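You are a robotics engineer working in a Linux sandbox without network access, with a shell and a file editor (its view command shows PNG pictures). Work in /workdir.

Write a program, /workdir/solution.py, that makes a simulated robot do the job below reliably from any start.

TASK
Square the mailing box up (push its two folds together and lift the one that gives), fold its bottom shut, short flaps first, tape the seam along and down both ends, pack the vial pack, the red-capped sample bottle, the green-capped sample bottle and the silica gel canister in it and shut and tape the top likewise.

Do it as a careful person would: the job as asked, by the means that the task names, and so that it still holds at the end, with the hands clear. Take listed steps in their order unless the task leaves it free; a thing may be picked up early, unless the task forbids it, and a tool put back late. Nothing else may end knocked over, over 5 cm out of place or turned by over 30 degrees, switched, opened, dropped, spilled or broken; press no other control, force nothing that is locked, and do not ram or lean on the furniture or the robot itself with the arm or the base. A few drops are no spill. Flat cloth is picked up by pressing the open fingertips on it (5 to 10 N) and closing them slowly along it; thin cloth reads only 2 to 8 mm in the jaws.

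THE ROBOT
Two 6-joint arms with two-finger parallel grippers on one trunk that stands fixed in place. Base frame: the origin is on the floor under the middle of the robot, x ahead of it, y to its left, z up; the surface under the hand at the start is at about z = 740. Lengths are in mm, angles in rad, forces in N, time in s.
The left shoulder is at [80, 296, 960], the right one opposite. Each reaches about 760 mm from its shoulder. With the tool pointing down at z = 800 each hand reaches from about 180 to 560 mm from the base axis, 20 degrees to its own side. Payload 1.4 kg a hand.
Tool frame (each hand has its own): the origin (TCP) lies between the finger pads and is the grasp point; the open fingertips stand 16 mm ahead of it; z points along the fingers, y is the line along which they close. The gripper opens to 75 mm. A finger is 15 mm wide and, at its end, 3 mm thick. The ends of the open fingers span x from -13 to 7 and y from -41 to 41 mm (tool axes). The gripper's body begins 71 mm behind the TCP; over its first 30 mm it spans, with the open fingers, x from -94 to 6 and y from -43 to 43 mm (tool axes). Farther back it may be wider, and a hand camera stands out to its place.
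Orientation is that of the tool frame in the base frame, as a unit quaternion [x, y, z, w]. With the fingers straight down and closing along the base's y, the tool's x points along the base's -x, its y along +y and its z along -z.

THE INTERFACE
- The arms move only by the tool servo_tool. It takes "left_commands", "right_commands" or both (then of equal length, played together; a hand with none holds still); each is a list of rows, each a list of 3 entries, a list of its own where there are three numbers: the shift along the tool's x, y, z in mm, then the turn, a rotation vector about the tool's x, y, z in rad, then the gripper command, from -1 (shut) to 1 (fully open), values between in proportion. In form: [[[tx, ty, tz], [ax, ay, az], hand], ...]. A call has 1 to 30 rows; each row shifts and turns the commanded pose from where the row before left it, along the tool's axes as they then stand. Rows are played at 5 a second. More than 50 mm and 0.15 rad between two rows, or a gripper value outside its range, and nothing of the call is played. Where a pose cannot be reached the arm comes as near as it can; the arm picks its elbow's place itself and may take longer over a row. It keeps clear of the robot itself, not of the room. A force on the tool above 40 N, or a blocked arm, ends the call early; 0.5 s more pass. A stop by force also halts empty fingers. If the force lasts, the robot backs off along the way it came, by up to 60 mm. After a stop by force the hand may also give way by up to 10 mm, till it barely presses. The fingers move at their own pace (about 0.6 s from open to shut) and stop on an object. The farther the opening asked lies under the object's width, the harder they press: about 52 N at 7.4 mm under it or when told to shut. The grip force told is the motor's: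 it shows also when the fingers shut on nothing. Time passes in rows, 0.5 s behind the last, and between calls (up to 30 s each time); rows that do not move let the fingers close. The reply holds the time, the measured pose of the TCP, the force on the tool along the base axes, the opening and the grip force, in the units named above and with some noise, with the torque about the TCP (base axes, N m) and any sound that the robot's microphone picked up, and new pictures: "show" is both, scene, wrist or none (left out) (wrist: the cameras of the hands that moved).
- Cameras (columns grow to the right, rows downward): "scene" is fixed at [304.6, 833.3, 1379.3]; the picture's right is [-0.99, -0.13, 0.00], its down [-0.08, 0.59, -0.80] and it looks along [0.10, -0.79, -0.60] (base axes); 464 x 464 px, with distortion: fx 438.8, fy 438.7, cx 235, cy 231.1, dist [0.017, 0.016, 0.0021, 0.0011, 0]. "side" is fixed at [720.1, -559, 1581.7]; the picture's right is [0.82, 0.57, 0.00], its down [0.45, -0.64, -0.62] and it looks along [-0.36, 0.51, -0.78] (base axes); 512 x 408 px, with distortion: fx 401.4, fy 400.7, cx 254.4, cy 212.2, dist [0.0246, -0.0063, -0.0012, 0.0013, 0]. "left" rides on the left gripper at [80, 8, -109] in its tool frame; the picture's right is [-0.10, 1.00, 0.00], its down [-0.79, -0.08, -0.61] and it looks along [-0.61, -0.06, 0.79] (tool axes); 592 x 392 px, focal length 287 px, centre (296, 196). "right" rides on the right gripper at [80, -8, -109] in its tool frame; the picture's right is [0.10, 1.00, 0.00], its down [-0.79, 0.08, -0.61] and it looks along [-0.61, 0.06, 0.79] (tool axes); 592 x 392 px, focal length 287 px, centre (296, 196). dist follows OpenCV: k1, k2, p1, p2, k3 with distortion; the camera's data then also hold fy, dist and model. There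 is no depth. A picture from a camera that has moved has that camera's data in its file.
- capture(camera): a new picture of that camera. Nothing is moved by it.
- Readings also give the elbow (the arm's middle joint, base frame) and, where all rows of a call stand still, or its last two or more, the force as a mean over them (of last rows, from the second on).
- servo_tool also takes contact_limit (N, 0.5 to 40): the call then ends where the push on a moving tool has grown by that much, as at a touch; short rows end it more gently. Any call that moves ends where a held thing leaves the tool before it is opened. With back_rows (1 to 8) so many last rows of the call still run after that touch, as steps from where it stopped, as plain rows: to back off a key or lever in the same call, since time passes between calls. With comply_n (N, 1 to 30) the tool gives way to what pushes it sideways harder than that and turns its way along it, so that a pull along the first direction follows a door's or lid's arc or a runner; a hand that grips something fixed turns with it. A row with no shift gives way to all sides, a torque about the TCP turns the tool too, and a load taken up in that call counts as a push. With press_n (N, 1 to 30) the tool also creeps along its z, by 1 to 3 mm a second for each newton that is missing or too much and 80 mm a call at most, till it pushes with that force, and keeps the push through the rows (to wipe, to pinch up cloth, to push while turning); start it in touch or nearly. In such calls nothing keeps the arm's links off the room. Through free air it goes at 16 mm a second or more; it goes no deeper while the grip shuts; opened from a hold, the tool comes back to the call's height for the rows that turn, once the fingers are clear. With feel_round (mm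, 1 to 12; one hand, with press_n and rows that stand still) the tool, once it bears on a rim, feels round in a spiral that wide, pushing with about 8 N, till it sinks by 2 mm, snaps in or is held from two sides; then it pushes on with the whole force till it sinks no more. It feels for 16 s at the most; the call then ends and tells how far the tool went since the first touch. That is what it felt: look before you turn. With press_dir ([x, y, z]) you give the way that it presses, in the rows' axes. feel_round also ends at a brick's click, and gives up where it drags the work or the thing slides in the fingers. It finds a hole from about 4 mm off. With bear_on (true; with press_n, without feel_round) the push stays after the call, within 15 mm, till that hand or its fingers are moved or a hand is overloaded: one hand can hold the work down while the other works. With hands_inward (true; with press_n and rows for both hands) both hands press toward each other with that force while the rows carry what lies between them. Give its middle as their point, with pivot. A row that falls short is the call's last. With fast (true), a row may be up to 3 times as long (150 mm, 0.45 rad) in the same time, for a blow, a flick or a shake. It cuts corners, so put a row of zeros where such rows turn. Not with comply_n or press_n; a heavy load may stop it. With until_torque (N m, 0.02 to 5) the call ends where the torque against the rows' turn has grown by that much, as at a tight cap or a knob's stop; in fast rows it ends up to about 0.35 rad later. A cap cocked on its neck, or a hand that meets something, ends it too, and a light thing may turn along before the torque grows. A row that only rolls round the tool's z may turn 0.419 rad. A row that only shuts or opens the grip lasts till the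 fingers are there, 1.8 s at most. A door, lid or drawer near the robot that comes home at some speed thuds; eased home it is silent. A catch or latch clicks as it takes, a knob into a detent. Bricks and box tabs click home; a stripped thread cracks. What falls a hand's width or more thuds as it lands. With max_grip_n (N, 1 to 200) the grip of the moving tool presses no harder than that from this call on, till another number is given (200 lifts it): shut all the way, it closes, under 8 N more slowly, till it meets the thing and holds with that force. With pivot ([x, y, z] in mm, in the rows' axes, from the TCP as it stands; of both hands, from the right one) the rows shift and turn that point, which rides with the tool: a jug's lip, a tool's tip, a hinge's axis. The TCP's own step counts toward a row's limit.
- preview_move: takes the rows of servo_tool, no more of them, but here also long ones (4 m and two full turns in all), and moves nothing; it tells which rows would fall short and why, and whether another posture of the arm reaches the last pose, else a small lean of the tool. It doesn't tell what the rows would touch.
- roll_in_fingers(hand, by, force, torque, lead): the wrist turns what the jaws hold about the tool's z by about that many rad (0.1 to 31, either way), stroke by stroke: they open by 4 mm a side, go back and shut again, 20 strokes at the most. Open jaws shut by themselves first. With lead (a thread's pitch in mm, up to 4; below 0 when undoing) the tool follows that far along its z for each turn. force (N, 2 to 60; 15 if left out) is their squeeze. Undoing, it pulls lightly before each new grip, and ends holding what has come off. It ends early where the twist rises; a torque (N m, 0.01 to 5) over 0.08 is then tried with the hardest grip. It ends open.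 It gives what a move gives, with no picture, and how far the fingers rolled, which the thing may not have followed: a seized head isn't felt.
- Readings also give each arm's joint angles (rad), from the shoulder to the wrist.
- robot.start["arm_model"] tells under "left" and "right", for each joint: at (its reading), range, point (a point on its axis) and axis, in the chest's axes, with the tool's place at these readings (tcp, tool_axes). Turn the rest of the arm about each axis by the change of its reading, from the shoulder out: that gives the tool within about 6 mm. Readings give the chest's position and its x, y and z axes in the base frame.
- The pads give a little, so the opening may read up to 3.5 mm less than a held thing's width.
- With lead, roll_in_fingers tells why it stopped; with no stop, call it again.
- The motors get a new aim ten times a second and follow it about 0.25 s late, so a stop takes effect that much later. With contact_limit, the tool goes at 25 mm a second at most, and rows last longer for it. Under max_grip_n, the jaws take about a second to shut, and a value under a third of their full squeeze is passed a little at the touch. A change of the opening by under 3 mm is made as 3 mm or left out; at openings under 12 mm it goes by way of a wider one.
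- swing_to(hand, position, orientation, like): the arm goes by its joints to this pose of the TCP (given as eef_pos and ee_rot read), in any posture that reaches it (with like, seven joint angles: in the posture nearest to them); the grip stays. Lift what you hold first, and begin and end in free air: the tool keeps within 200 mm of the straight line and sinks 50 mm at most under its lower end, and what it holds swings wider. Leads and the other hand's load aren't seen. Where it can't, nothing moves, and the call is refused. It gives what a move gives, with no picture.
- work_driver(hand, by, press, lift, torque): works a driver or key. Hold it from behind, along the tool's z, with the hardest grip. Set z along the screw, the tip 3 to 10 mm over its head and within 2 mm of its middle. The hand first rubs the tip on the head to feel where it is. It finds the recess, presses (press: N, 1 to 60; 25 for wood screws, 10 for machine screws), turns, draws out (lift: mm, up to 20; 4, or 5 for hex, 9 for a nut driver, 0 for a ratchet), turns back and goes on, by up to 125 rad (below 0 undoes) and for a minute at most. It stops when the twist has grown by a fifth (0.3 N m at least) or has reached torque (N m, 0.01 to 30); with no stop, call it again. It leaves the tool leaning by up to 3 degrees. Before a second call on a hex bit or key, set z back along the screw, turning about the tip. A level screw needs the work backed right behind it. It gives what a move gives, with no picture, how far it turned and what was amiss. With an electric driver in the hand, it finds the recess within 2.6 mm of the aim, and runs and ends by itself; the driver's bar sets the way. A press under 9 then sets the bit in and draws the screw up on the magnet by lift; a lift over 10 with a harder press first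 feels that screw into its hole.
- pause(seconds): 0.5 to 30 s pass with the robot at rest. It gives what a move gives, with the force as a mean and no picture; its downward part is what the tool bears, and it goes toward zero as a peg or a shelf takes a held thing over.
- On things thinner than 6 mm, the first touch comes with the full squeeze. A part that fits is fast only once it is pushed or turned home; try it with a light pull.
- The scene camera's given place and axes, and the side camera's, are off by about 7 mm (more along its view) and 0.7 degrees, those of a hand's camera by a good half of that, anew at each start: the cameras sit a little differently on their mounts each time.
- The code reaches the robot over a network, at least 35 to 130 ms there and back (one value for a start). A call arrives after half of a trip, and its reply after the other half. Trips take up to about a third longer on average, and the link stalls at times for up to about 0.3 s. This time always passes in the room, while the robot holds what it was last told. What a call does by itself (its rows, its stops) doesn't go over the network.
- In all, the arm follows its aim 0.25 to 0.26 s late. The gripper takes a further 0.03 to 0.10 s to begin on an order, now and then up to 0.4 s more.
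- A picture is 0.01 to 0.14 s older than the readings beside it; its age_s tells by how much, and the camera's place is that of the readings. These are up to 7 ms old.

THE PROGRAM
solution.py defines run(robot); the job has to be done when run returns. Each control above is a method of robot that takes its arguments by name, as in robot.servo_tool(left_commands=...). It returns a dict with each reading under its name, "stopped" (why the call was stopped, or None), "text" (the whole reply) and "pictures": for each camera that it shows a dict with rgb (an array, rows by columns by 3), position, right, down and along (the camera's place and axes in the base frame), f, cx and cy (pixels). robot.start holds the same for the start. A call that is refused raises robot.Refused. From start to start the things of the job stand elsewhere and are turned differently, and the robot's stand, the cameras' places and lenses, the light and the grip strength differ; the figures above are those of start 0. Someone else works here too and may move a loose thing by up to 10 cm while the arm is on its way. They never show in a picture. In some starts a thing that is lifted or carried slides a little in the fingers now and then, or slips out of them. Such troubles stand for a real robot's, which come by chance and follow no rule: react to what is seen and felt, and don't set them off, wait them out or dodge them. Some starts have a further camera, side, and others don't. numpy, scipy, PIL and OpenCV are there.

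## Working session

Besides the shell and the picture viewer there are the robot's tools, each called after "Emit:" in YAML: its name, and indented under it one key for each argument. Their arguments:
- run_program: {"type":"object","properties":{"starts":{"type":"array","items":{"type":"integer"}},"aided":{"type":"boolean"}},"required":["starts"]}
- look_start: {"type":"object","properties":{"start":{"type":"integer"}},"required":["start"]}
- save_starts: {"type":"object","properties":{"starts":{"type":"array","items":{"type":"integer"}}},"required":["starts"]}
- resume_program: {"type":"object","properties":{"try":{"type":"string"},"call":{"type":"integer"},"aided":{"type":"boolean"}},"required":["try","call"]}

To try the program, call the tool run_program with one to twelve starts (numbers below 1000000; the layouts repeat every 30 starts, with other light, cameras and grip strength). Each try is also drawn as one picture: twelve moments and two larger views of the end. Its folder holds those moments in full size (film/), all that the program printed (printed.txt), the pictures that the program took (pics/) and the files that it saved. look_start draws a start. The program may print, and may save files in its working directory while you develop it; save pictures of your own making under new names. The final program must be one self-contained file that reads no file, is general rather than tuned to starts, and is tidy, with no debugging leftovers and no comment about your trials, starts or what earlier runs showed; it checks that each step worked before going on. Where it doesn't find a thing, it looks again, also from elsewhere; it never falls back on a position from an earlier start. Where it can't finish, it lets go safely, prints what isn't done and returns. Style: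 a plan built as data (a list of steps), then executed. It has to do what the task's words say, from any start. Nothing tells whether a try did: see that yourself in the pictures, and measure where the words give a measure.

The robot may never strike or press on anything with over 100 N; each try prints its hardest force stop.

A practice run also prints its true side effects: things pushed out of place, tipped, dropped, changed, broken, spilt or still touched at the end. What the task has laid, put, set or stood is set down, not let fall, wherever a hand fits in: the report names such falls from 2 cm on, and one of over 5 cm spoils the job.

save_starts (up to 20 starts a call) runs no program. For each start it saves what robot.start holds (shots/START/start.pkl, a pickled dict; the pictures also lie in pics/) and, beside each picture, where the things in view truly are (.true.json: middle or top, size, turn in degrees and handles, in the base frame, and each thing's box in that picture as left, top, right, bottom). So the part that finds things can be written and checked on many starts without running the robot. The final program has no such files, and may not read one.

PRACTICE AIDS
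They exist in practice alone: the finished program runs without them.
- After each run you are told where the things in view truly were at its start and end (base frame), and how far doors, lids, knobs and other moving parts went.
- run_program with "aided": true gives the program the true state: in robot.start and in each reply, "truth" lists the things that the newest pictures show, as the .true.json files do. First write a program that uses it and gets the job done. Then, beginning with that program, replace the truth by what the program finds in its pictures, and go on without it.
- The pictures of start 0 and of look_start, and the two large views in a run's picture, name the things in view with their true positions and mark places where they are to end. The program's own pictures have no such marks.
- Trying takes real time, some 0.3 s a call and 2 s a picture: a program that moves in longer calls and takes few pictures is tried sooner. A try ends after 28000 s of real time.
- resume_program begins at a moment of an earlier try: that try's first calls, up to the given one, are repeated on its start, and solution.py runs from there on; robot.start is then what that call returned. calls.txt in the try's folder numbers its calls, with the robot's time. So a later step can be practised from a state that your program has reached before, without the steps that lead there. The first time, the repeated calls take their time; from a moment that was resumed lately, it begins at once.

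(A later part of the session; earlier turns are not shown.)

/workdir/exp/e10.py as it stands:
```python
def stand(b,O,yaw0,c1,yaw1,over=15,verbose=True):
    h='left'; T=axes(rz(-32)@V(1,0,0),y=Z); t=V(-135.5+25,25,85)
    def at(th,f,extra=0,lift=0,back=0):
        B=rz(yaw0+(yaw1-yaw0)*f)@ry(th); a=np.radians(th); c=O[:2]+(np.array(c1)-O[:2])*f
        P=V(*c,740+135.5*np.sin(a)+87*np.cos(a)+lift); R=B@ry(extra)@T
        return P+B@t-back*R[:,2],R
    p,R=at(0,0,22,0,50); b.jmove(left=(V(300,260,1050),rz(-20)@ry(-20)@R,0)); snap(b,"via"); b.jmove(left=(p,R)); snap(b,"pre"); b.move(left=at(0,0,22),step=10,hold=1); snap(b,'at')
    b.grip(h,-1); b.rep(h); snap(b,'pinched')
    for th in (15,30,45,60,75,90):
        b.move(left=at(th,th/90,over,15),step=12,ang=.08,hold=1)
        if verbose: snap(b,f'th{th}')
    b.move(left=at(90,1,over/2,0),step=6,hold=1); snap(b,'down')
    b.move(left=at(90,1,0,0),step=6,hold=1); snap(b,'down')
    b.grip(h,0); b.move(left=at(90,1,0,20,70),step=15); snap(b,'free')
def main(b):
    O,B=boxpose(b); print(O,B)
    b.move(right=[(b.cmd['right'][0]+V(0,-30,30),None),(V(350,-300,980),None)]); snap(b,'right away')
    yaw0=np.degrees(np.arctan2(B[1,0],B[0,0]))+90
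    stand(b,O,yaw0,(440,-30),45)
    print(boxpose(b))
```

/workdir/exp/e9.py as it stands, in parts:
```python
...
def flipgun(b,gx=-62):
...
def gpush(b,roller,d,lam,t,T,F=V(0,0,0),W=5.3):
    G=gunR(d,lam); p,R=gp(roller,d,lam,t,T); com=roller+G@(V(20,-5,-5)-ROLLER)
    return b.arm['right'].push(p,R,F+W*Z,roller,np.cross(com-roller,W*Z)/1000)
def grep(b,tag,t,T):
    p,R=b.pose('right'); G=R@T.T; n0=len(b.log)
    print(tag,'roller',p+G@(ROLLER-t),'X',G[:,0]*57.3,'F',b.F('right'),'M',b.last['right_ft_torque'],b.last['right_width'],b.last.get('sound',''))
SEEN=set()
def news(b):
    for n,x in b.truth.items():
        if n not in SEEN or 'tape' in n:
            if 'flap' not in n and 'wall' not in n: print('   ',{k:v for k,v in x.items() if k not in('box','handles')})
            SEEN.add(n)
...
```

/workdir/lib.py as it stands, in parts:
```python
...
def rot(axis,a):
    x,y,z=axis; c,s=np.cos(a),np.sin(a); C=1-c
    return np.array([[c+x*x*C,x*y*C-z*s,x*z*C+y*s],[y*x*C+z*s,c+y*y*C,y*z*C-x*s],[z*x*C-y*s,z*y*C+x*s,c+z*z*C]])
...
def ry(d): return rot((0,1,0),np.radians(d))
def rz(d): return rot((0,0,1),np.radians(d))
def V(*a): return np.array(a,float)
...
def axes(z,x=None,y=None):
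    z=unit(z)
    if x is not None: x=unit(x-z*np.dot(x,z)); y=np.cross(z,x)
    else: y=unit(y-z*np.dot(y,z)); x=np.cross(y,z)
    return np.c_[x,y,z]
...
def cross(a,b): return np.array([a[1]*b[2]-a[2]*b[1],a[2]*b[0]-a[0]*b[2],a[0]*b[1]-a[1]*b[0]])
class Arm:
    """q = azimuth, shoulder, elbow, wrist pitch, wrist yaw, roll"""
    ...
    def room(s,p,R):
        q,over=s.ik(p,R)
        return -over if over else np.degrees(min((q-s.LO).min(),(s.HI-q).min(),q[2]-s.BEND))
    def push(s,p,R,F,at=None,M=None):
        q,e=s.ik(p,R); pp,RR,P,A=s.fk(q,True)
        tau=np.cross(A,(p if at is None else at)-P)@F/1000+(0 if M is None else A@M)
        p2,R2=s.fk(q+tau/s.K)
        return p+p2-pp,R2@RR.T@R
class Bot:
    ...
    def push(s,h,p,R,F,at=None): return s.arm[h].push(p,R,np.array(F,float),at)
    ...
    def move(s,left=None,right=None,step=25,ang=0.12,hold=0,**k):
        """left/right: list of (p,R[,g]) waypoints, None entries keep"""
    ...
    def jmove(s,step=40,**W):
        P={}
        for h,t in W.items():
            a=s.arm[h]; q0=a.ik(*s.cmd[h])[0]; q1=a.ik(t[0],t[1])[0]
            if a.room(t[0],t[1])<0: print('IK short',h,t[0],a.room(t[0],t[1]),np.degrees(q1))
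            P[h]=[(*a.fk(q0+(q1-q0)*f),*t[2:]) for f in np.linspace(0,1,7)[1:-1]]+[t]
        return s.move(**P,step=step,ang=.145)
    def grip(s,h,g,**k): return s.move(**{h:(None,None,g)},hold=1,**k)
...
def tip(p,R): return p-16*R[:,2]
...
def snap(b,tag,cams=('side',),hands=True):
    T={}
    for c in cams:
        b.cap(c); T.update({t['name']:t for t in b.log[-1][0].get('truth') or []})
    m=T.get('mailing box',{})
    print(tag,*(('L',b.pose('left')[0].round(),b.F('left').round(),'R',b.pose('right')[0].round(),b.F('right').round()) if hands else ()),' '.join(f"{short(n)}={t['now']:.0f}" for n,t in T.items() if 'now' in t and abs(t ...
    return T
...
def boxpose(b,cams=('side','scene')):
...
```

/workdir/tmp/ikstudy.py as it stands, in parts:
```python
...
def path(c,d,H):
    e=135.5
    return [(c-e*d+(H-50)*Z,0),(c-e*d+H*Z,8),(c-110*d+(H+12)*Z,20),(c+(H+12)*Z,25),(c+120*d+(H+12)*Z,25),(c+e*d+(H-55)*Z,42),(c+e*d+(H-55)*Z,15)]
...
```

View /workdir/tmp/m.png

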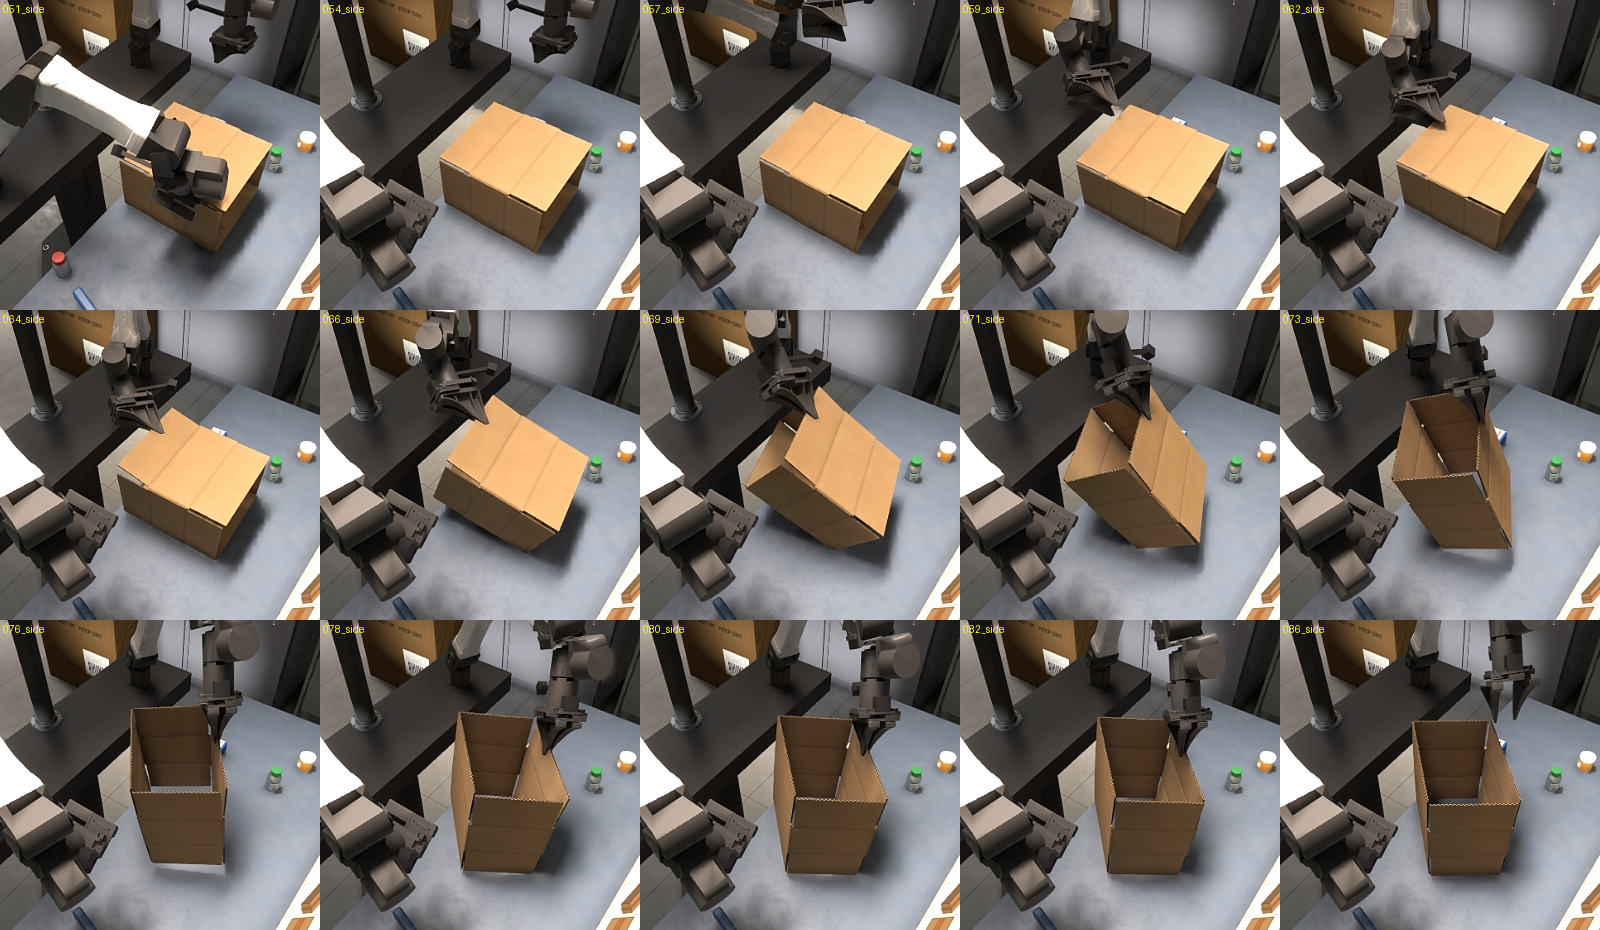

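```bash
cd /workdir; cat > exp/stand.py <<'E'
def stand(b,O,yaw0,c1,yaw1,over=5):
    h='left'; T=axes(rz(-32)@V(1,0,0),y=Z); t=V(-135.5+25,20,85)
    def at(th,f,extra=0,lift=0,back=0):
        B=rz(yaw0+(yaw1-yaw0)*f)@ry(th); a=np.radians(th); c=O[:2]+(np.array(c1)-O[:2])*f
        P=V(*c,740+135.5*np.sin(a)+87*np.cos(a)+lift); R=B@ry(extra)@T
        return P+B@t-back*R[:,2],R
    p,R=at(0,0,22,0,55); b.jmove(left=(V(300,260,1050),rz(-20)@ry(-20)@R,0)); b.jmove(left=(p+V(-10,0,70),R)); b.move(left=(p,R)); snap(b,"pre")
    b.move(left=at(0,0,22,5),step=10,hold=1); b.grip(h,-1); snap(b,'pinched')
    b.move(left=[at(th,th/90,max(over,22-th/2),15) for th in (15,30,45,60,75,90)],step=15,ang=.1)
    b.move(left=at(90,1,over/2,-3),step=6,hold=1); snap(b,'down')
    b.grip(h,0); b.move(left=at(90,1,0,20,70),step=15); snap(b,'free')
SG={'left':-1,'right':1}
E
cat exp/stand.py > exp/e10.py; cat >> exp/e10.py <<'E'
def main(b):
    O,B=boxpose(b); print(O,B)
    b.move(right=[(b.cmd['right'][0]+V(0,-30,30),None),(V(350,-300,980),None)])
    yaw0=np.degrees(np.arctan2(B[1,0],B[0,0]))+90
    stand(b,O,yaw0,(420,0),0)
    O,B=boxpose(b); print(O,B)
    u=B[:,0]; v=np.cross(Z,u); top=O+46*Z
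    def pose(h,al,r=62,gap=0):
        s=SG[h]; a=np.radians(al); t=np.radians(np.interp(al,(60,135),(48,32))); R=axes(-s*u*np.sin(t)-Z*np.cos(t)+.15*v,x=s*u)
        e=-s*u*np.sin(a)+Z*np.cos(a); n=s*u*np.cos(a)+Z*np.sin(a)
        return b.push(h,tip(top+s*118*u+r*e+(6+gap)*n,R),R,-3*n*(gap==0))+(-1,)
    b.move(left=(V(400,250,1060),None))
    b.jmove(**{h:pose(h,0,gap=40) for h in SG}); snap(b,'ready')
    for al in (45,90,135,150):
        b.move(**{h:[pose(h,a) for a in range(0,al+1,15)] for h in SG},step=12,hold=1); snap(b,f'to{al}')
        b.move(**{h:[pose(h,a,gap=10) for a in range(al,-1,-15)] for h in SG},step=15,hold=1); snap(b,'back')
    b.r.pause(seconds=20); snap(b,'later')
E
./mk exp/e10.py 11 40
```

```text
/workdir/runs/011_start0 None 40 53.0 s capture
```

Emit:
resume_program:
  try: "runs/011_start0"
  call: 40
  aided: true

```text
start 0: the program ran to its end; ended at 140 s after 39 calls; force stops 0; side effects: none; picture: runs/020_start0/film.png
truly, at the start (base frame, mm): mailing box middle [427.0, 32.0, 742.0], turned -87.0 degrees; vial pack middle [358.0, 258.0, 759.0], turned -87.0 degrees; mailing box inside top [383.0, 30.0, 828.0], turned -87.0 degrees; red-capped sample bottle middle [301.0, -331.0, 775.0], turned -74.0 degrees; green-capped sample bottle middle [554.0, 244.0, 775.0], turned 61.0 degrees; silica gel canister middle [598.0, 375.0, 761.0], turned -93.0 degrees; mailing box back bottom flap middle [341.0, -142.0, 752.0], turned to 0.0 degrees (shut 90.0, open 0.0); mailing box right bottom flap middle [347.0, -177.0, 745.0], turned to -0.0 degrees (shut 90.0, open 0.0); mailing box back wall middle [435.0, -138.0, 752.0], turned to 178.0 degrees (shut 90.0, open 0.0); mailing box right wall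 middle [437.0, -173.0, 745.0], turned to 2.0 degrees (shut 90.0, open 0.0); mailing box front bottom flap middle [333.0, 28.0, 742.0], turned to 0.0 degrees (shut 90.0, open 0.0); mailing box left bottom flap middle [336.0, 63.0, 749.0], turned to 0.0 degrees (shut 90.0, open 0.0); mailing box left wall middle [426.0, 67.0, 749.0], turned to 2.0 degrees (shut 90.0, open 0.0); mailing box back top flap middle [529.0, -133.0, 752.0], turned to 0.0 degrees (shut 90.0, open 0.0); mailing box right top flap middle [527.0, -169.0, 745.0], turned to -0.0 degrees (shut 90.0, open 0.0); mailing box front top flap middle [521.0, 36.0, 742.0], turned to 0.0 degrees (shut 90.0, open 0.0)
truly, at the end (base frame, mm): mailing box middle [323.0, 79.0, 876.0], turned -74.0 degrees; vial pack middle [357.0, 262.0, 759.0], turned -86.0 degrees; mailing box inside top [407.0, 102.0, 921.0], turned -74.0 degrees; red-capped sample bottle middle [301.0, -331.0, 775.0], turned -74.0 degrees; green-capped sample bottle middle [554.0, 245.0, 775.0], turned 62.0 degrees; silica gel canister middle [598.0, 375.0, 761.0], turned -93.0 degrees; mailing box left bottom flap middle [381.0, 194.0, 957.0], turned to 38.5 degrees (shut 90.0, open 0.0); mailing box front bottom flap middle [323.0, 78.0, 970.0], turned to -0.8 degrees (shut 90.0, open 0.0); mailing box back bottom flap middle [491.0, 127.0, 970.0], turned to -1.2 degrees (shut 90.0, open 0.0); mailing box right bottom flap middle [439.0, -11.0, 966.0], turned to 4.3 degrees (shut 90.0, open 0.0); mailing box left wall middle [374.0, 220.0, 876.0], turned to 90.3 degrees (shut 90.0, open 0.0); mailing box back wall middle [490.0, 127.0, 876.0], turned to 89.7 degrees (shut 90.0, open 0.0); mailing box right wall middle [440.0, -14.0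, 876.0], turned to 90.3 degrees (shut 90.0, open 0.0); mailing box left top flap middle [374.0, 219.0, 787.0], turned to 1.2 degrees (shut 90.0, open 0.0); mailing box front top flap middle [323.0, 79.0, 783.0], turned to -0.5 degrees (shut 90.0, open 0.0); mailing box back top flap middle [489.0, 127.0, 783.0], turned to 1.2 degrees (shut 90.0, open 0.0)
truly, parts that move: mailing box back bottom flap turns from 90 (shut) to 0 (open) degrees: 0 at the start, -14.2 to 6.3 on the way, -1.2 at the end; mailing box right bottom flap turns from 90 (shut) to 0 (open) degrees: -0 at the start, -0 to 15.1 on the way, 4.3 at the end; mailing box back wall turns from 90 (shut) to 0 (open) degrees: 178 at the start, 88.1 to 178 on the way, 89.7 at the end; mailing box right wall turns from 90 (shut) to 0 (open) degrees: 2 at the start, 2 to 91.9 on the way, 90.3 at the end; mailing box front bottom flap turns from 90 (shut) to 0 (open) degrees: 0 at the start, -5.9 to 2 on the way, -0.8 at the end; mailing box left bottom flap turns from 90 (shut) to 0 (open) degrees: 0 at the start, 0 to 66 on the way, 38.5 at the end; mailing box left wall turns from 90 (shut) to 0 (open) degrees: 2 at the start, 2 to 91.9 on the way, 90.3 at the end; mailing box back top flap turns from 90 (shut) to 0 (open) degrees: 0 at the start, 0 to 5.9 on the way, 1.2 at the end
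001.] [-26.5  59.9  13.8  94.9 -30.5  58.9]
  TXT left hand out of reach, approached as far as the arm can: row 20 (row 20: joint 4 at its end (1 is at the shoulder); short by 7.0 mm and 0.035 rad)
UNREACHABLE left 0 4 -31.4 [505.  20. 995.] [-26.6  60.3  13.8  93.8 -30.1  58.9]
down L [ 498.   20. 1024.] [0. 0. 3.] R [ 352. -300.  979.] [ 1.  0. -0.] bbf=6 bw=95 lw=85 rw=85 [353.0, 9.0, 874.0] -91.0 81
UNREACHABLE left 0 2 -20.0 [505.  20. 983.] [-26.9  61.1  13.8  91.5 -29.3  58.8]
UNREACHABLE left 6 7 -46.4 [ 505.    57.1 1065.4] [-23.3  52.6  13.8  99.7 -29.1  63. ]
  TXT left hand out of reach, approached as far as the arm can: row 7 (row 7: joint 4 at its end (1 is at the shoulder); short by 14.0 mm and 0.0 rad)
free L [ 476.   54. 1073.] [ 3. -1.  2.] R [ 352. -300.  979.] [ 2. -0. -0.] bw=95 rw=85 lw=85 [332.0, 7.0, 876.0] -88.0 90
pose bw=95 rw=85 lw=85 [332.0, 7.0, 876.0] -88.0 90
[419.   4. 876.] [[ 0.  1.  0.]
 [-1.  0.  0.]
 [ 0. -0.  1.]]
UNREACHABLE left 0 9 -32.2 [ 493.3   78.5 1064.8] [-21.5  51.5  13.8 101.8 -29.5  65.1]
UNREACHABLE left 0 14 -5.1 [ 403.3  244.1 1054.3] [ -0.3  17.2  68.1  93.1 -33.1  89.3]
ready L [391. 179. 987.] [3. 2. 2.] R [ 425. -175.  993.] [ 2. -0. -1.] rw=85 lw=85 bw=95 [332.0, 7.0, 876.0] -88.0 90
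to45 L [400. 105. 973.] [-0.  7.  4.] R [ 424. -110.  974.] [ 0. -7.  2.] lbf=40 rbf=15 rw=80 lw=80 fbf=-6 bw=100 [346.0, 6.0, 876.0] -77.0 90
back L [394. 147. 988.] [ 1. -0. -0.] R [ 422. -142.  992.] [ 1.  1. -1.] lbf=18 rbf=3 lw=81 rw=81 bw=99 [345.0, 5.0, 876.0] -75.0 90
to90 L [414.  75. 937.] [0. 1. 4.] R [420. -75. 941.] [ 0. -3.  3.] rbf=14 rw=88 lbf=66 fbf=-2 bw=92 lw=88 [343.0, 45.0, 876.0] -77.0 90
back L [395. 145. 991.] [3. 0. 1.] R [ 423. -142.  992.] [-0.  1. -1.] lbf=37 rbf=4 lw=85 rw=85 bw=95 [336.0, 65.0, 876.0] -77.0 90
to135 L [423.  73. 926.] [-4.  7. 14.] R [423. -90. 898.] [ 2. -2.  4.] rw=86 rbf=14 bw=94 lbf=37 lw=86 btf=3 [336.0, 63.0, 876.0] -76.0 90
back L [396. 147. 988.] [ 2. -1.  0.] R [ 423. -142.  991.] [0. 1. 1.] lbf=38 rbf=4 lw=91 bw=89 rw=91 [323.0, 77.0, 876.0] -75.0 90
to150 L [433.  70. 927.] [-2.  0. 15.] R [ 416. -102.  877.] [-1.  0.  1.] rbf=7 rw=92 bw=88 lbf=38 lw=92 btf=6 ftf=-5 [334.0, 69.0, 876.0] -74.0 90
back L [395. 148. 988.] [ 2. -2. -0.] R [ 424. -143.  991.] [-1.  1. -1.] lbf=38 rbf=4 lw=90 bw=90 rw=90 [323.0, 79.0, 876.0] -74.0 90
later L [395. 148. 988.] [ 2. -2. -0.] R [ 424. -143.  991.] [-1.  1. -1.] lbf=38 rbf=4 lw=90 bw=90 rw=90 [323.0, 79.0, 876.0] -74.0 90
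```

```bash
cd /workdir; ./pic 20 side 5 1.0 100,20,420,330 6:16
```

```text
10
```

View /workdir/tmp/m.png

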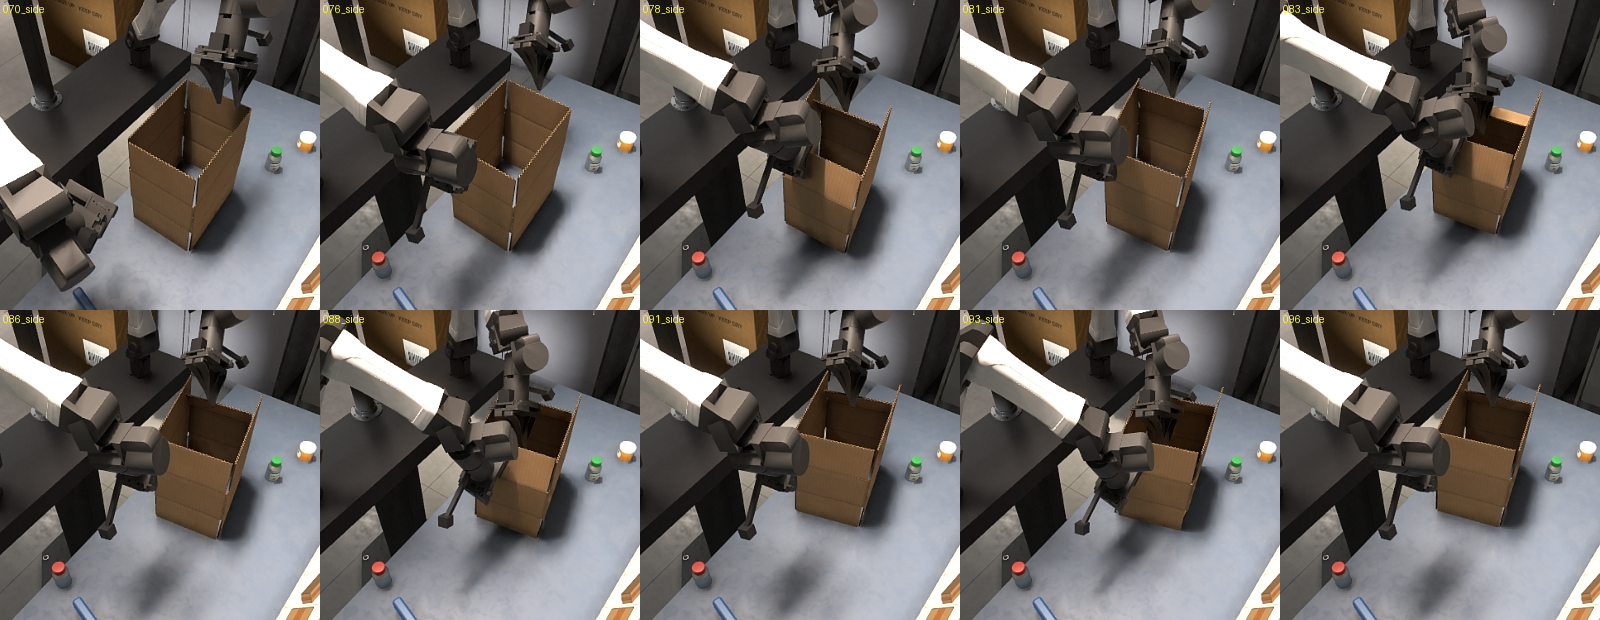

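```bash
cd /workdir
tail -12 runs/019_start0/calls.txt; cat exp/gun.py > exp/e9.py; cat >> exp/e9.py <<'E'
def main(b):
    t,T=flipgun(b); d=rz(134)@V(1,0,0); SEEN.update(b.truth)
    b.jmove(right=(V(450,-400,1050),rz(30)@ry(-60)@D))
    w=np.array(b.truth['right wall']['centre']); r0=w-14*d; r0[2]=870
    def go(s,z,lam,F,tag,cams=()):
        b.move(right=gpush(b,r0+s*d+z*Z,d,lam,t,T,np.array(F)),step=8,ang=.06,hold=3); grep(b,tag,t,T)
        if cams: snap(b,'',cams,False); news(b)
    b.jmove(right=gpush(b,r0-60*d,d,-10,t,T))
    go(-20,0,-10,0*Z,'near',('side',))
    go(0,0,-10,4*d,'press',('side',))
    go(0,0,-10,7*d,'press',('side',))
    go(0,40,-10,5*d,'up',('side',))
    go(-30,70,-10,0*d,'off',('side',))
    go(-60,90,-10,0*d,'off',('side',))
E
./mk exp/e9.py 19 68
```

```text
62 77.8 s capture
63 79.5 s servo_tool
64 79.7 s capture
65 81.1 s servo_tool
66 81.2 s capture
67 82.5 s servo_tool
68 82.6 s capture
69 83.8 s servo_tool
70 85.7 s servo_tool
71 85.8 s capture
72 86.0 s capture
73 86.1 s capture
/workdir/runs/019_start0 None 68 82.6 s capture
```

Emit:
resume_program:
  try: "runs/019_start0"
  call: 68
  aided: true

```text
start 0: the program ran to its end; ended at 135 s after 30 calls; force stops 0; side effects: post carton back bottom is still touched; post gun is still touched; picture: runs/021_start0/film.png
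truly, at the start (base frame, mm): mailing box middle [427.0, 32.0, 742.0], turned -87.0 degrees; vial pack middle [358.0, 258.0, 759.0], turned -87.0 degrees; mailing box inside top [383.0, 30.0, 828.0], turned -87.0 degrees; red-capped sample bottle middle [301.0, -331.0, 775.0], turned -74.0 degrees; green-capped sample bottle middle [554.0, 244.0, 775.0], turned 61.0 degrees; silica gel canister middle [598.0, 375.0, 761.0], turned -93.0 degrees; mailing box back bottom flap middle [341.0, -142.0, 752.0], turned to 0.0 degrees (shut 90.0, open 0.0); mailing box right bottom flap middle [347.0, -177.0, 745.0], turned to -0.0 degrees (shut 90.0, open 0.0); mailing box back wall middle [435.0, -138.0, 752.0], turned to 178.0 degrees (shut 90.0, open 0.0); mailing box right wall middle [437.0, -173.0, 745.0], turned to 2.0 degrees (shut 90.0, open 0.0); mailing box front bottom flap middle [333.0, 28.0, 742.0], turned to 0.0 degrees (shut 90.0, open 0.0); mailing box left bottom flap middle [336.0, 63.0, 749.0], turned to 0.0 degrees (shut 90.0, open 0.0); mailing box left wall middle [426.0, 67.0, 749.0], turned to 2.0 degrees (shut 90.0, open 0.0); mailing box back top flap middle [529.0, -133.0, 752.0], turned to 0.0 degrees (shut 90.0, open 0.0); mailing box right top flap middle [527.0, -169.0, 745.0], turned to -0.0 degrees (shut 90.0, open 0.0); mailing box front top flap middle [521.0, 36.0, 742.0], turned to 0.0 degrees (shut 90.0, open 0.0)
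truly, at the end (base frame, mm): mailing box middle [341.0, -66.0, 886.0], turned -46.0 degrees; vial pack middle [358.0, 258.0, 759.0], turned -87.0 degrees; red-capped sample bottle middle [301.0, -331.0, 775.0], turned -74.0 degrees; green-capped sample bottle middle [554.0, 245.0, 775.0], turned 62.0 degrees; silica gel canister middle [598.0, 375.0, 761.0], turned -93.0 degrees; mailing box back bottom flap middle [499.0, 11.0, 970.0], turned to 4.0 degrees (shut 90.0, open 0.0); blue tape gun middle [620.0, -234.0, 1097.0], turned 137.0 degrees; mailing box back wall middle [497.0, 9.0, 876.0], turned to 108.7 degrees (shut 90.0, open 0.0); mailing box left bottom flap middle [339.0, 63.0, 971.0], turned to 0.0 degrees (shut 90.0, open 0.0); mailing box right bottom flap middle [507.0, -114.0, 971.0], turned to -1.1 degrees (shut 90.0, open 0.0); mailing box front bottom flap middle [346.0, -62.0, 980.0], turned to 1.1 degrees (shut 90.0, open 0.0); mailing box left wall middle [335.0, 59.0, 881.0], turned to 71.3 degrees (shut 90.0, open 0.0); mailing box right wall middle [503.0, -117.0, 881.0], turned to 71.3 degrees (shut 90.0, open 0.0); mailing box back top flap middle [491.0, 3.0, 782.0], turned to 3.7 degrees (shut 90.0, open 0.0); mailing box left top flap middle [331.0, 55.0, 791.0], turned to 0.9 degrees (shut 90.0, open 0.0); mailing box right top flap middle [499.0, -121.0, 791.0], turned to -0.9 degrees (shut 90.0, open 0.0)
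truly, parts that move: mailing box back bottom flap turns from 90 (shut) to 0 (open) degrees: 0 at the start, -13.4 to 4 on the way, 4 at the end; mailing box right bottom flap turns from 90 (shut) to 0 (open) degrees: -0 at the start, -1.1 to -0 on the way, -1.1 at the end; mailing box back wall turns from 90 (shut) to 0 (open) degrees: 178 at the start, 91.8 to 178 on the way, 108.7 at the end; mailing box right wall turns from 90 (shut) to 0 (open) degrees: 2 at the start, 2 to 88.2 on the way, 71.3 at the end; mailing box front bottom flap turns from 90 (shut) to 0 (open) degrees: 0 at the start, 0 to 1.2 on the way, 1.1 at the end; mailing box left bottom flap turns from 90 (shut) to 0 (open) degrees: 0 at the start, 0 to 0 on the way, 0 at the end; mailing box left wall turns from 90 (shut) to 0 (open) degrees: 2 at the start, 2 to 88.2 on the way, 71.3 at the end; mailing box back top flap turns from 90 (shut) to 0 (open) degrees: 0 at the start, 0 to 3.7 on the way, 3.7 at the end
top_z': [740.0, 798.0], 'handles': [[464.0, -526.0, 769.0]]}
 t107.9 r p[ 475.5 -496.8  769.8] dp[ 0.8 -0.8  0.8] dR[-0.1 -0.3  0.3] F[-0.8  0.4  0. ] w21.9 g52.3  
gun {'centre': [481.0, -432.0, 769.0], 'size': [307.0, 125.0, 58.0], 'yaw': 69.0, 'tilt': 1, 'foot_top_z': [740.0, 799.0], 'handles': [[463.0, -526.0, 769.0]]}
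 t110.7 r p[ 472.7 -503.1  903. ] dp[ -2.   -7.1 -16. ] dR[-1.6  1.9 -0.2] F[-8.3  5.4 -6.5] w21.8 g52.1  
gun {'centre': [479.0, -440.0, 900.0], 'size': [307.0, 125.0, 58.0], 'yaw': 69.0, 'tilt': 4, 'foot_top_z': [859.0, 941.0], 'handles': [[461.0, -534.0, 905.0]]}
near roller [ 543.8 -156.4  877.5] X [ -5.1   7.2 -56.6] F [ 1.9 -0.3 -3.7] M [0.01, 0.03, 0.01] 21.8 
 bbf=4 bw=98 lw=82 rw=82 btf=4 [357.0, -94.0, 887.0] -46.0 94
    {'name': 'blue tape gun', 'centre': [595.0, -209.0, 1005.0], 'size': [307.0, 125.0, 58.0], 'yaw': 138.0, 'tilt': 89, 'foot_top_z': [841.0, 1168.0]}
press roller [ 495.7 -122.4  872.6] X [-11.3   9.4 -55.4] F [ 2.3 -1.6 -3.8] M [-0.21, -0.11, 0.02] 21.8 
 bbf=4 bw=122 rw=58 lw=58 btf=4 [328.0, -30.0, 885.0] -46.0 94
    {'name': 'blue tape gun', 'centre': [565.0, -181.0, 992.0], 'size': [307.0, 125.0, 58.0], 'yaw': 146.0, 'tilt': 87, 'foot_top_z': [825.0, 1159.0]}
press roller [ 459.7 -103.2  874.4] X [-17.2  11.  -53.5] F [ 1.5 -2.1 -4.1] M [-0.21, -0.15, 0.02] 21.8 
 bbf=4 bw=137 rw=43 lw=43 btf=4 [325.0, 15.0, 883.0] -46.0 94
    {'name': 'blue tape gun', 'centre': [545.0, -162.0, 985.0], 'size': [307.0, 125.0, 58.0], 'yaw': 151.0, 'tilt': 85, 'foot_top_z': [817.0, 1152.0]}
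up roller [ 469.5 -108.2  908.8] X [-15.5  10.2 -54.2] F [ 0.1 -0.7 -4.5] M [-0.16, -0.1, 0.06] 21.8 
 bbf=4 bw=134 rw=46 lw=46 btf=4 [325.0, 7.0, 884.0] -46.0 94
    {'name': 'blue tape gun', 'centre': [550.0, -164.0, 1022.0], 'size': [307.0, 125.0, 58.0], 'yaw': 151.0, 'tilt': 85, 'foot_top_z': [855.0, 1190.0]}
off roller [ 547.3 -160.5  948.6] X [ -5.1   7.3 -56.6] F [-0.8  0.1 -4.8] M [0.01, 0.02, -0.01] 21.8 
 bbf=4 bw=109 lw=71 rw=71 btf=4 [341.0, -66.0, 886.0] -46.0 94
    {'name': 'blue tape gun', 'centre': [599.0, -211.0, 1076.0], 'size': [307.0, 125.0, 58.0], 'yaw': 138.0, 'tilt': 89, 'foot_top_z': [912.0, 1240.0]}
off roller [ 569.3 -184.   968.8] X [ -4.6   6.9 -56.7] F [-3.   0.6 -4.7] M [0.02, -0.01, -0.03] 21.8 
 bbf=4 bw=109 lw=71 rw=71 btf=4 [341.0, -66.0, 886.0] -46.0 94
    {'name': 'blue tape gun', 'centre': [620.0, -234.0, 1097.0], 'size': [307.0, 125.0, 58.0], 'yaw': 137.0, 'tilt': 89, 'foot_top_z': [934.0, 1261.0]}
```

```bash
cd /workdir; ./pic 21 side 3 2.0 120,100,400,350 -6:
```

```text
6
```

View /workdir/tmp/m.png

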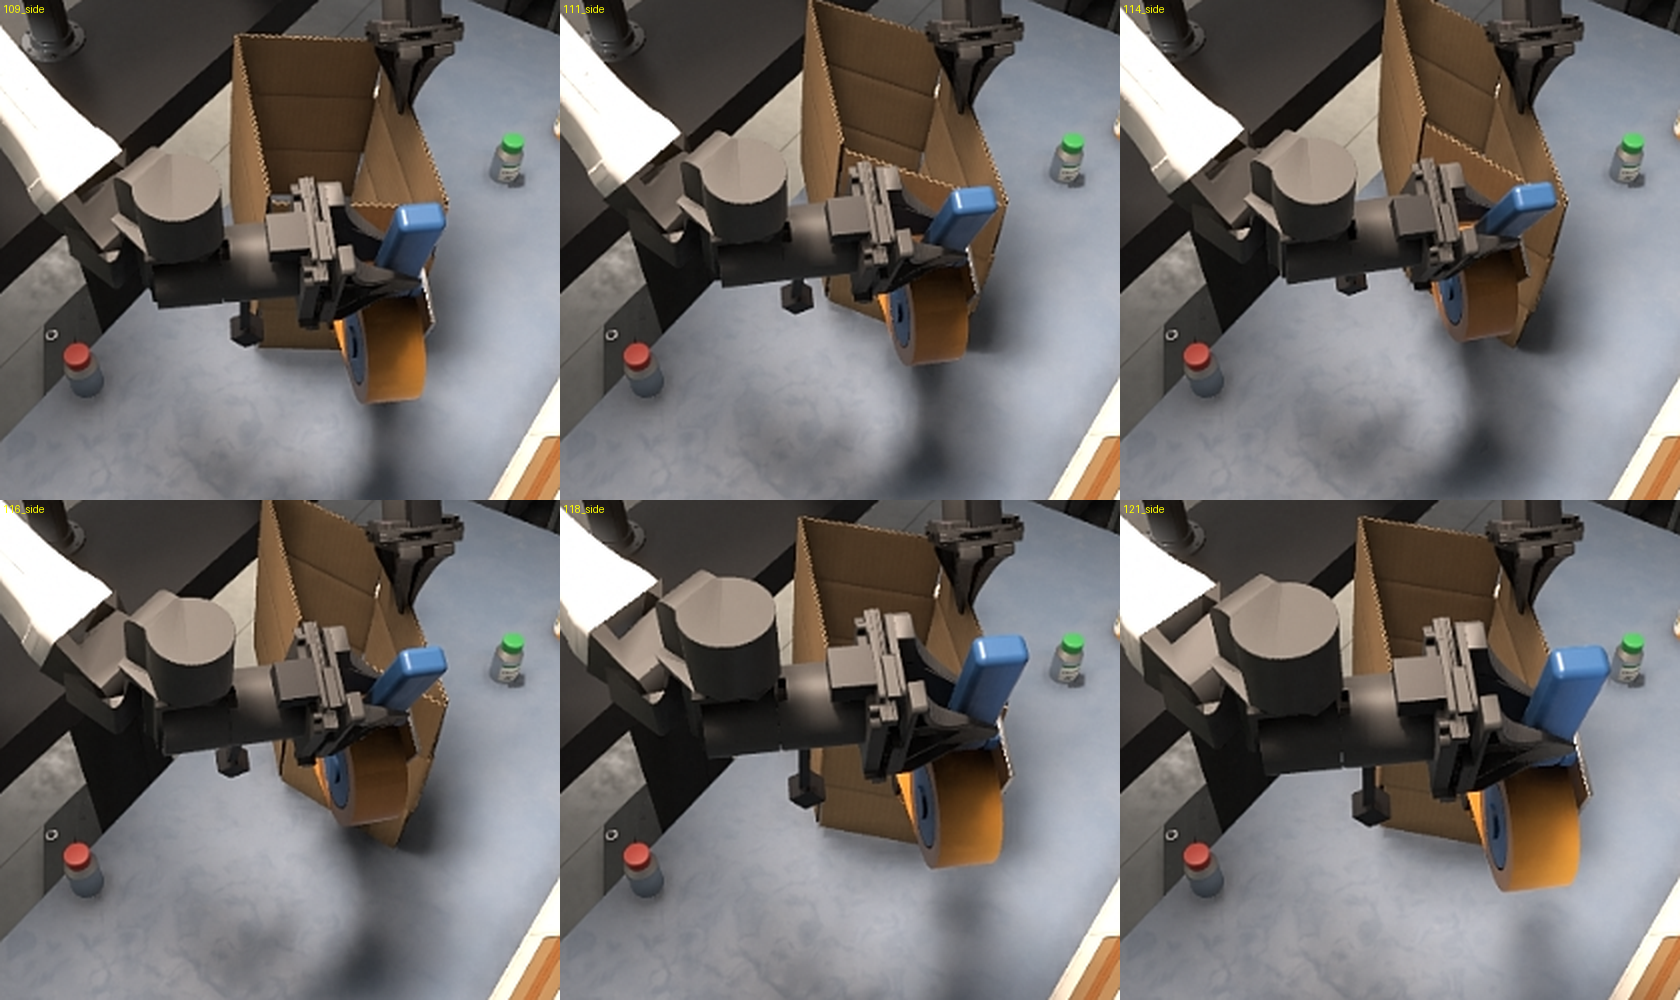

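```bash
cd /workdir; cat > exp/fold.py <<'E'
def wedge(hinge,n,th,t,kap,r=60,gap=0,yaw=0):
    """fingertip pose that holds a flap (inward normal n) at angle th; tool leans t outward, kap along the hinge"""
    a=np.radians(th); tt=np.radians(t); R=rz(yaw)@rot(n,np.radians(kap))@axes(n*np.sin(tt)-Z*np.cos(tt),x=-n)
    e=n*np.sin(a)+Z*np.cos(a); N=-n*np.cos(a)+Z*np.sin(a); gam=np.radians(43-t)
    if a<gam: P=hinge+85*e-(85-r)*(n*np.sin(gam)+Z*np.cos(gam)); N=-n*np.cos(gam)+Z*np.sin(gam)
    else: P=hinge+r*e
    cx=-13 if th+t<90 else 7
    return P+(2+gap)*N-R@V(cx,0,16),R,N,P
E
cat > tmp/s2.py <<'E'
import sys; sys.path.insert(0,'/workdir')
from lib import *
exec(open('exp/fold.py').read())
A={'left':Arm(V(60,300,959.8)),'right':Arm(V(60,-300,959.8))}
T=lambda th:np.interp(th,(0,20,70,135),(8,10,40,32))
TL=lambda th:np.interp(th,(0,10,35,90),(12,15,40,48))
for c in ((430,0),(430,-50),(470,-30)):
  for az in (90,105,120,135,150,165):
    d=rz(az)@V(1,0,0); v=rz(az-90)@V(1,0,0); s=f'{c} az{az}'
    for name,h,n,half,Tf,top in (('shortL','left',-d,120,T,135),('shortR','right',d,120,T,135),('longL','left',-v,85,TL,90),('longR','right',v,85,TL,90)):
        best=[]
        for kap in range(-40,41,10):
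          m=max((min(A[h].room(*wedge(V(*c,zz)-half*n,n,th,Tf(th),kap,gap=g,yaw=yw)[:2]) for th,g in [(0,25)]+[(x,0) for x in range(0,top+1,15)] for zz in(925,840)),yw) for yw in (0,-20,20))
          best.append((min(m[0],12)-abs(kap)/100,kap,m[1],m[0]))
        b=max(best); s+=f' | {name} k{b[1]} y{b[2]} m{b[3]:.0f}'
    print(s)
E
python3 tmp/s2.py
```

```text
(430, 0) az90 | shortL k10 y0 m13 | shortR k-10 y0 m13 | longL k30 y20 m-48 | longR k10 y0 m18
(430, 0) az105 | shortL k10 y0 m15 | shortR k-20 y-20 m24 | longL k30 y20 m-26 | longR k0 y20 m13
(430, 0) az120 | shortL k10 y-20 m16 | shortR k-20 y-20 m20 | longL k30 y20 m1 | longR k0 y20 m14
(430, 0) az135 | shortL k10 y-20 m15 | shortR k-30 y-20 m25 | longL k20 y20 m15 | longR k0 y0 m14
(430, 0) az150 | shortL k-10 y20 m15 | shortR k-30 y-20 m4 | longL k20 y20 m24 | longR k0 y-20 m13
(430, 0) az165 | shortL k-10 y20 m16 | shortR k-30 y-20 m-18 | longL k20 y20 m27 | longR k-10 y0 m18
(430, -50) az90 | shortL k20 y-20 m26 | shortR k-10 y-20 m14 | longL k40 y20 m-43 | longR k0 y20 m13
(430, -50) az105 | shortL k10 y-20 m14 | shortR k-20 y-20 m26 | longL k30 y20 m-16 | longR k0 y20 m15
(430, -50) az120 | shortL k10 y-20 m15 | shortR k-20 y-20 m22 | longL k40 y20 m11 | longR k0 y0 m15
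(430, -50) az135 | shortL k10 y-20 m12 | shortR k-20 y-20 m13 | longL k30 y20 m31 | longR k0 y-20 m15
(430, -50) az150 | shortL k-10 y20 m14 | shortR k-20 y-20 m-6 | longL k20 y20 m21 | longR k0 y-20 m14
(430, -50) az165 | shortL k-10 y20 m14 | shortR k-30 y-20 m-27 | longL k20 y0 m25 | longR k-10 y0 m19
(470, -30) az90 | shortL k20 y0 m24 | shortR k-20 y0 m26 | longL k40 y20 m-70 | longR k10 y0 m17
(470, -30) az105 | shortL k20 y-20 m26 | shortR k-20 y-20 m22 | longL k40 y20 m-27 | longR k0 y20 m12
(470, -30) az120 | shortL k10 y-20 m14 | shortR k-20 y-20 m15 | longL k40 y20 m3 | longR k0 y0 m13
(470, -30) az135 | shortL k10 y-20 m12 | shortR k-30 y-20 m18 | longL k30 y20 m26 | longR k0 y-20 m12
(470, -30) az150 | shortL k-10 y20 m13 | shortR k-30 y-20 m-4 | longL k20 y20 m14 | longR k-10 y20 m18
(470, -30) az165 | shortL k-10 y20 m13 | shortR k-40 y-20 m-29 | longL k20 y20 m21 | longR k-10 y0 m16
```

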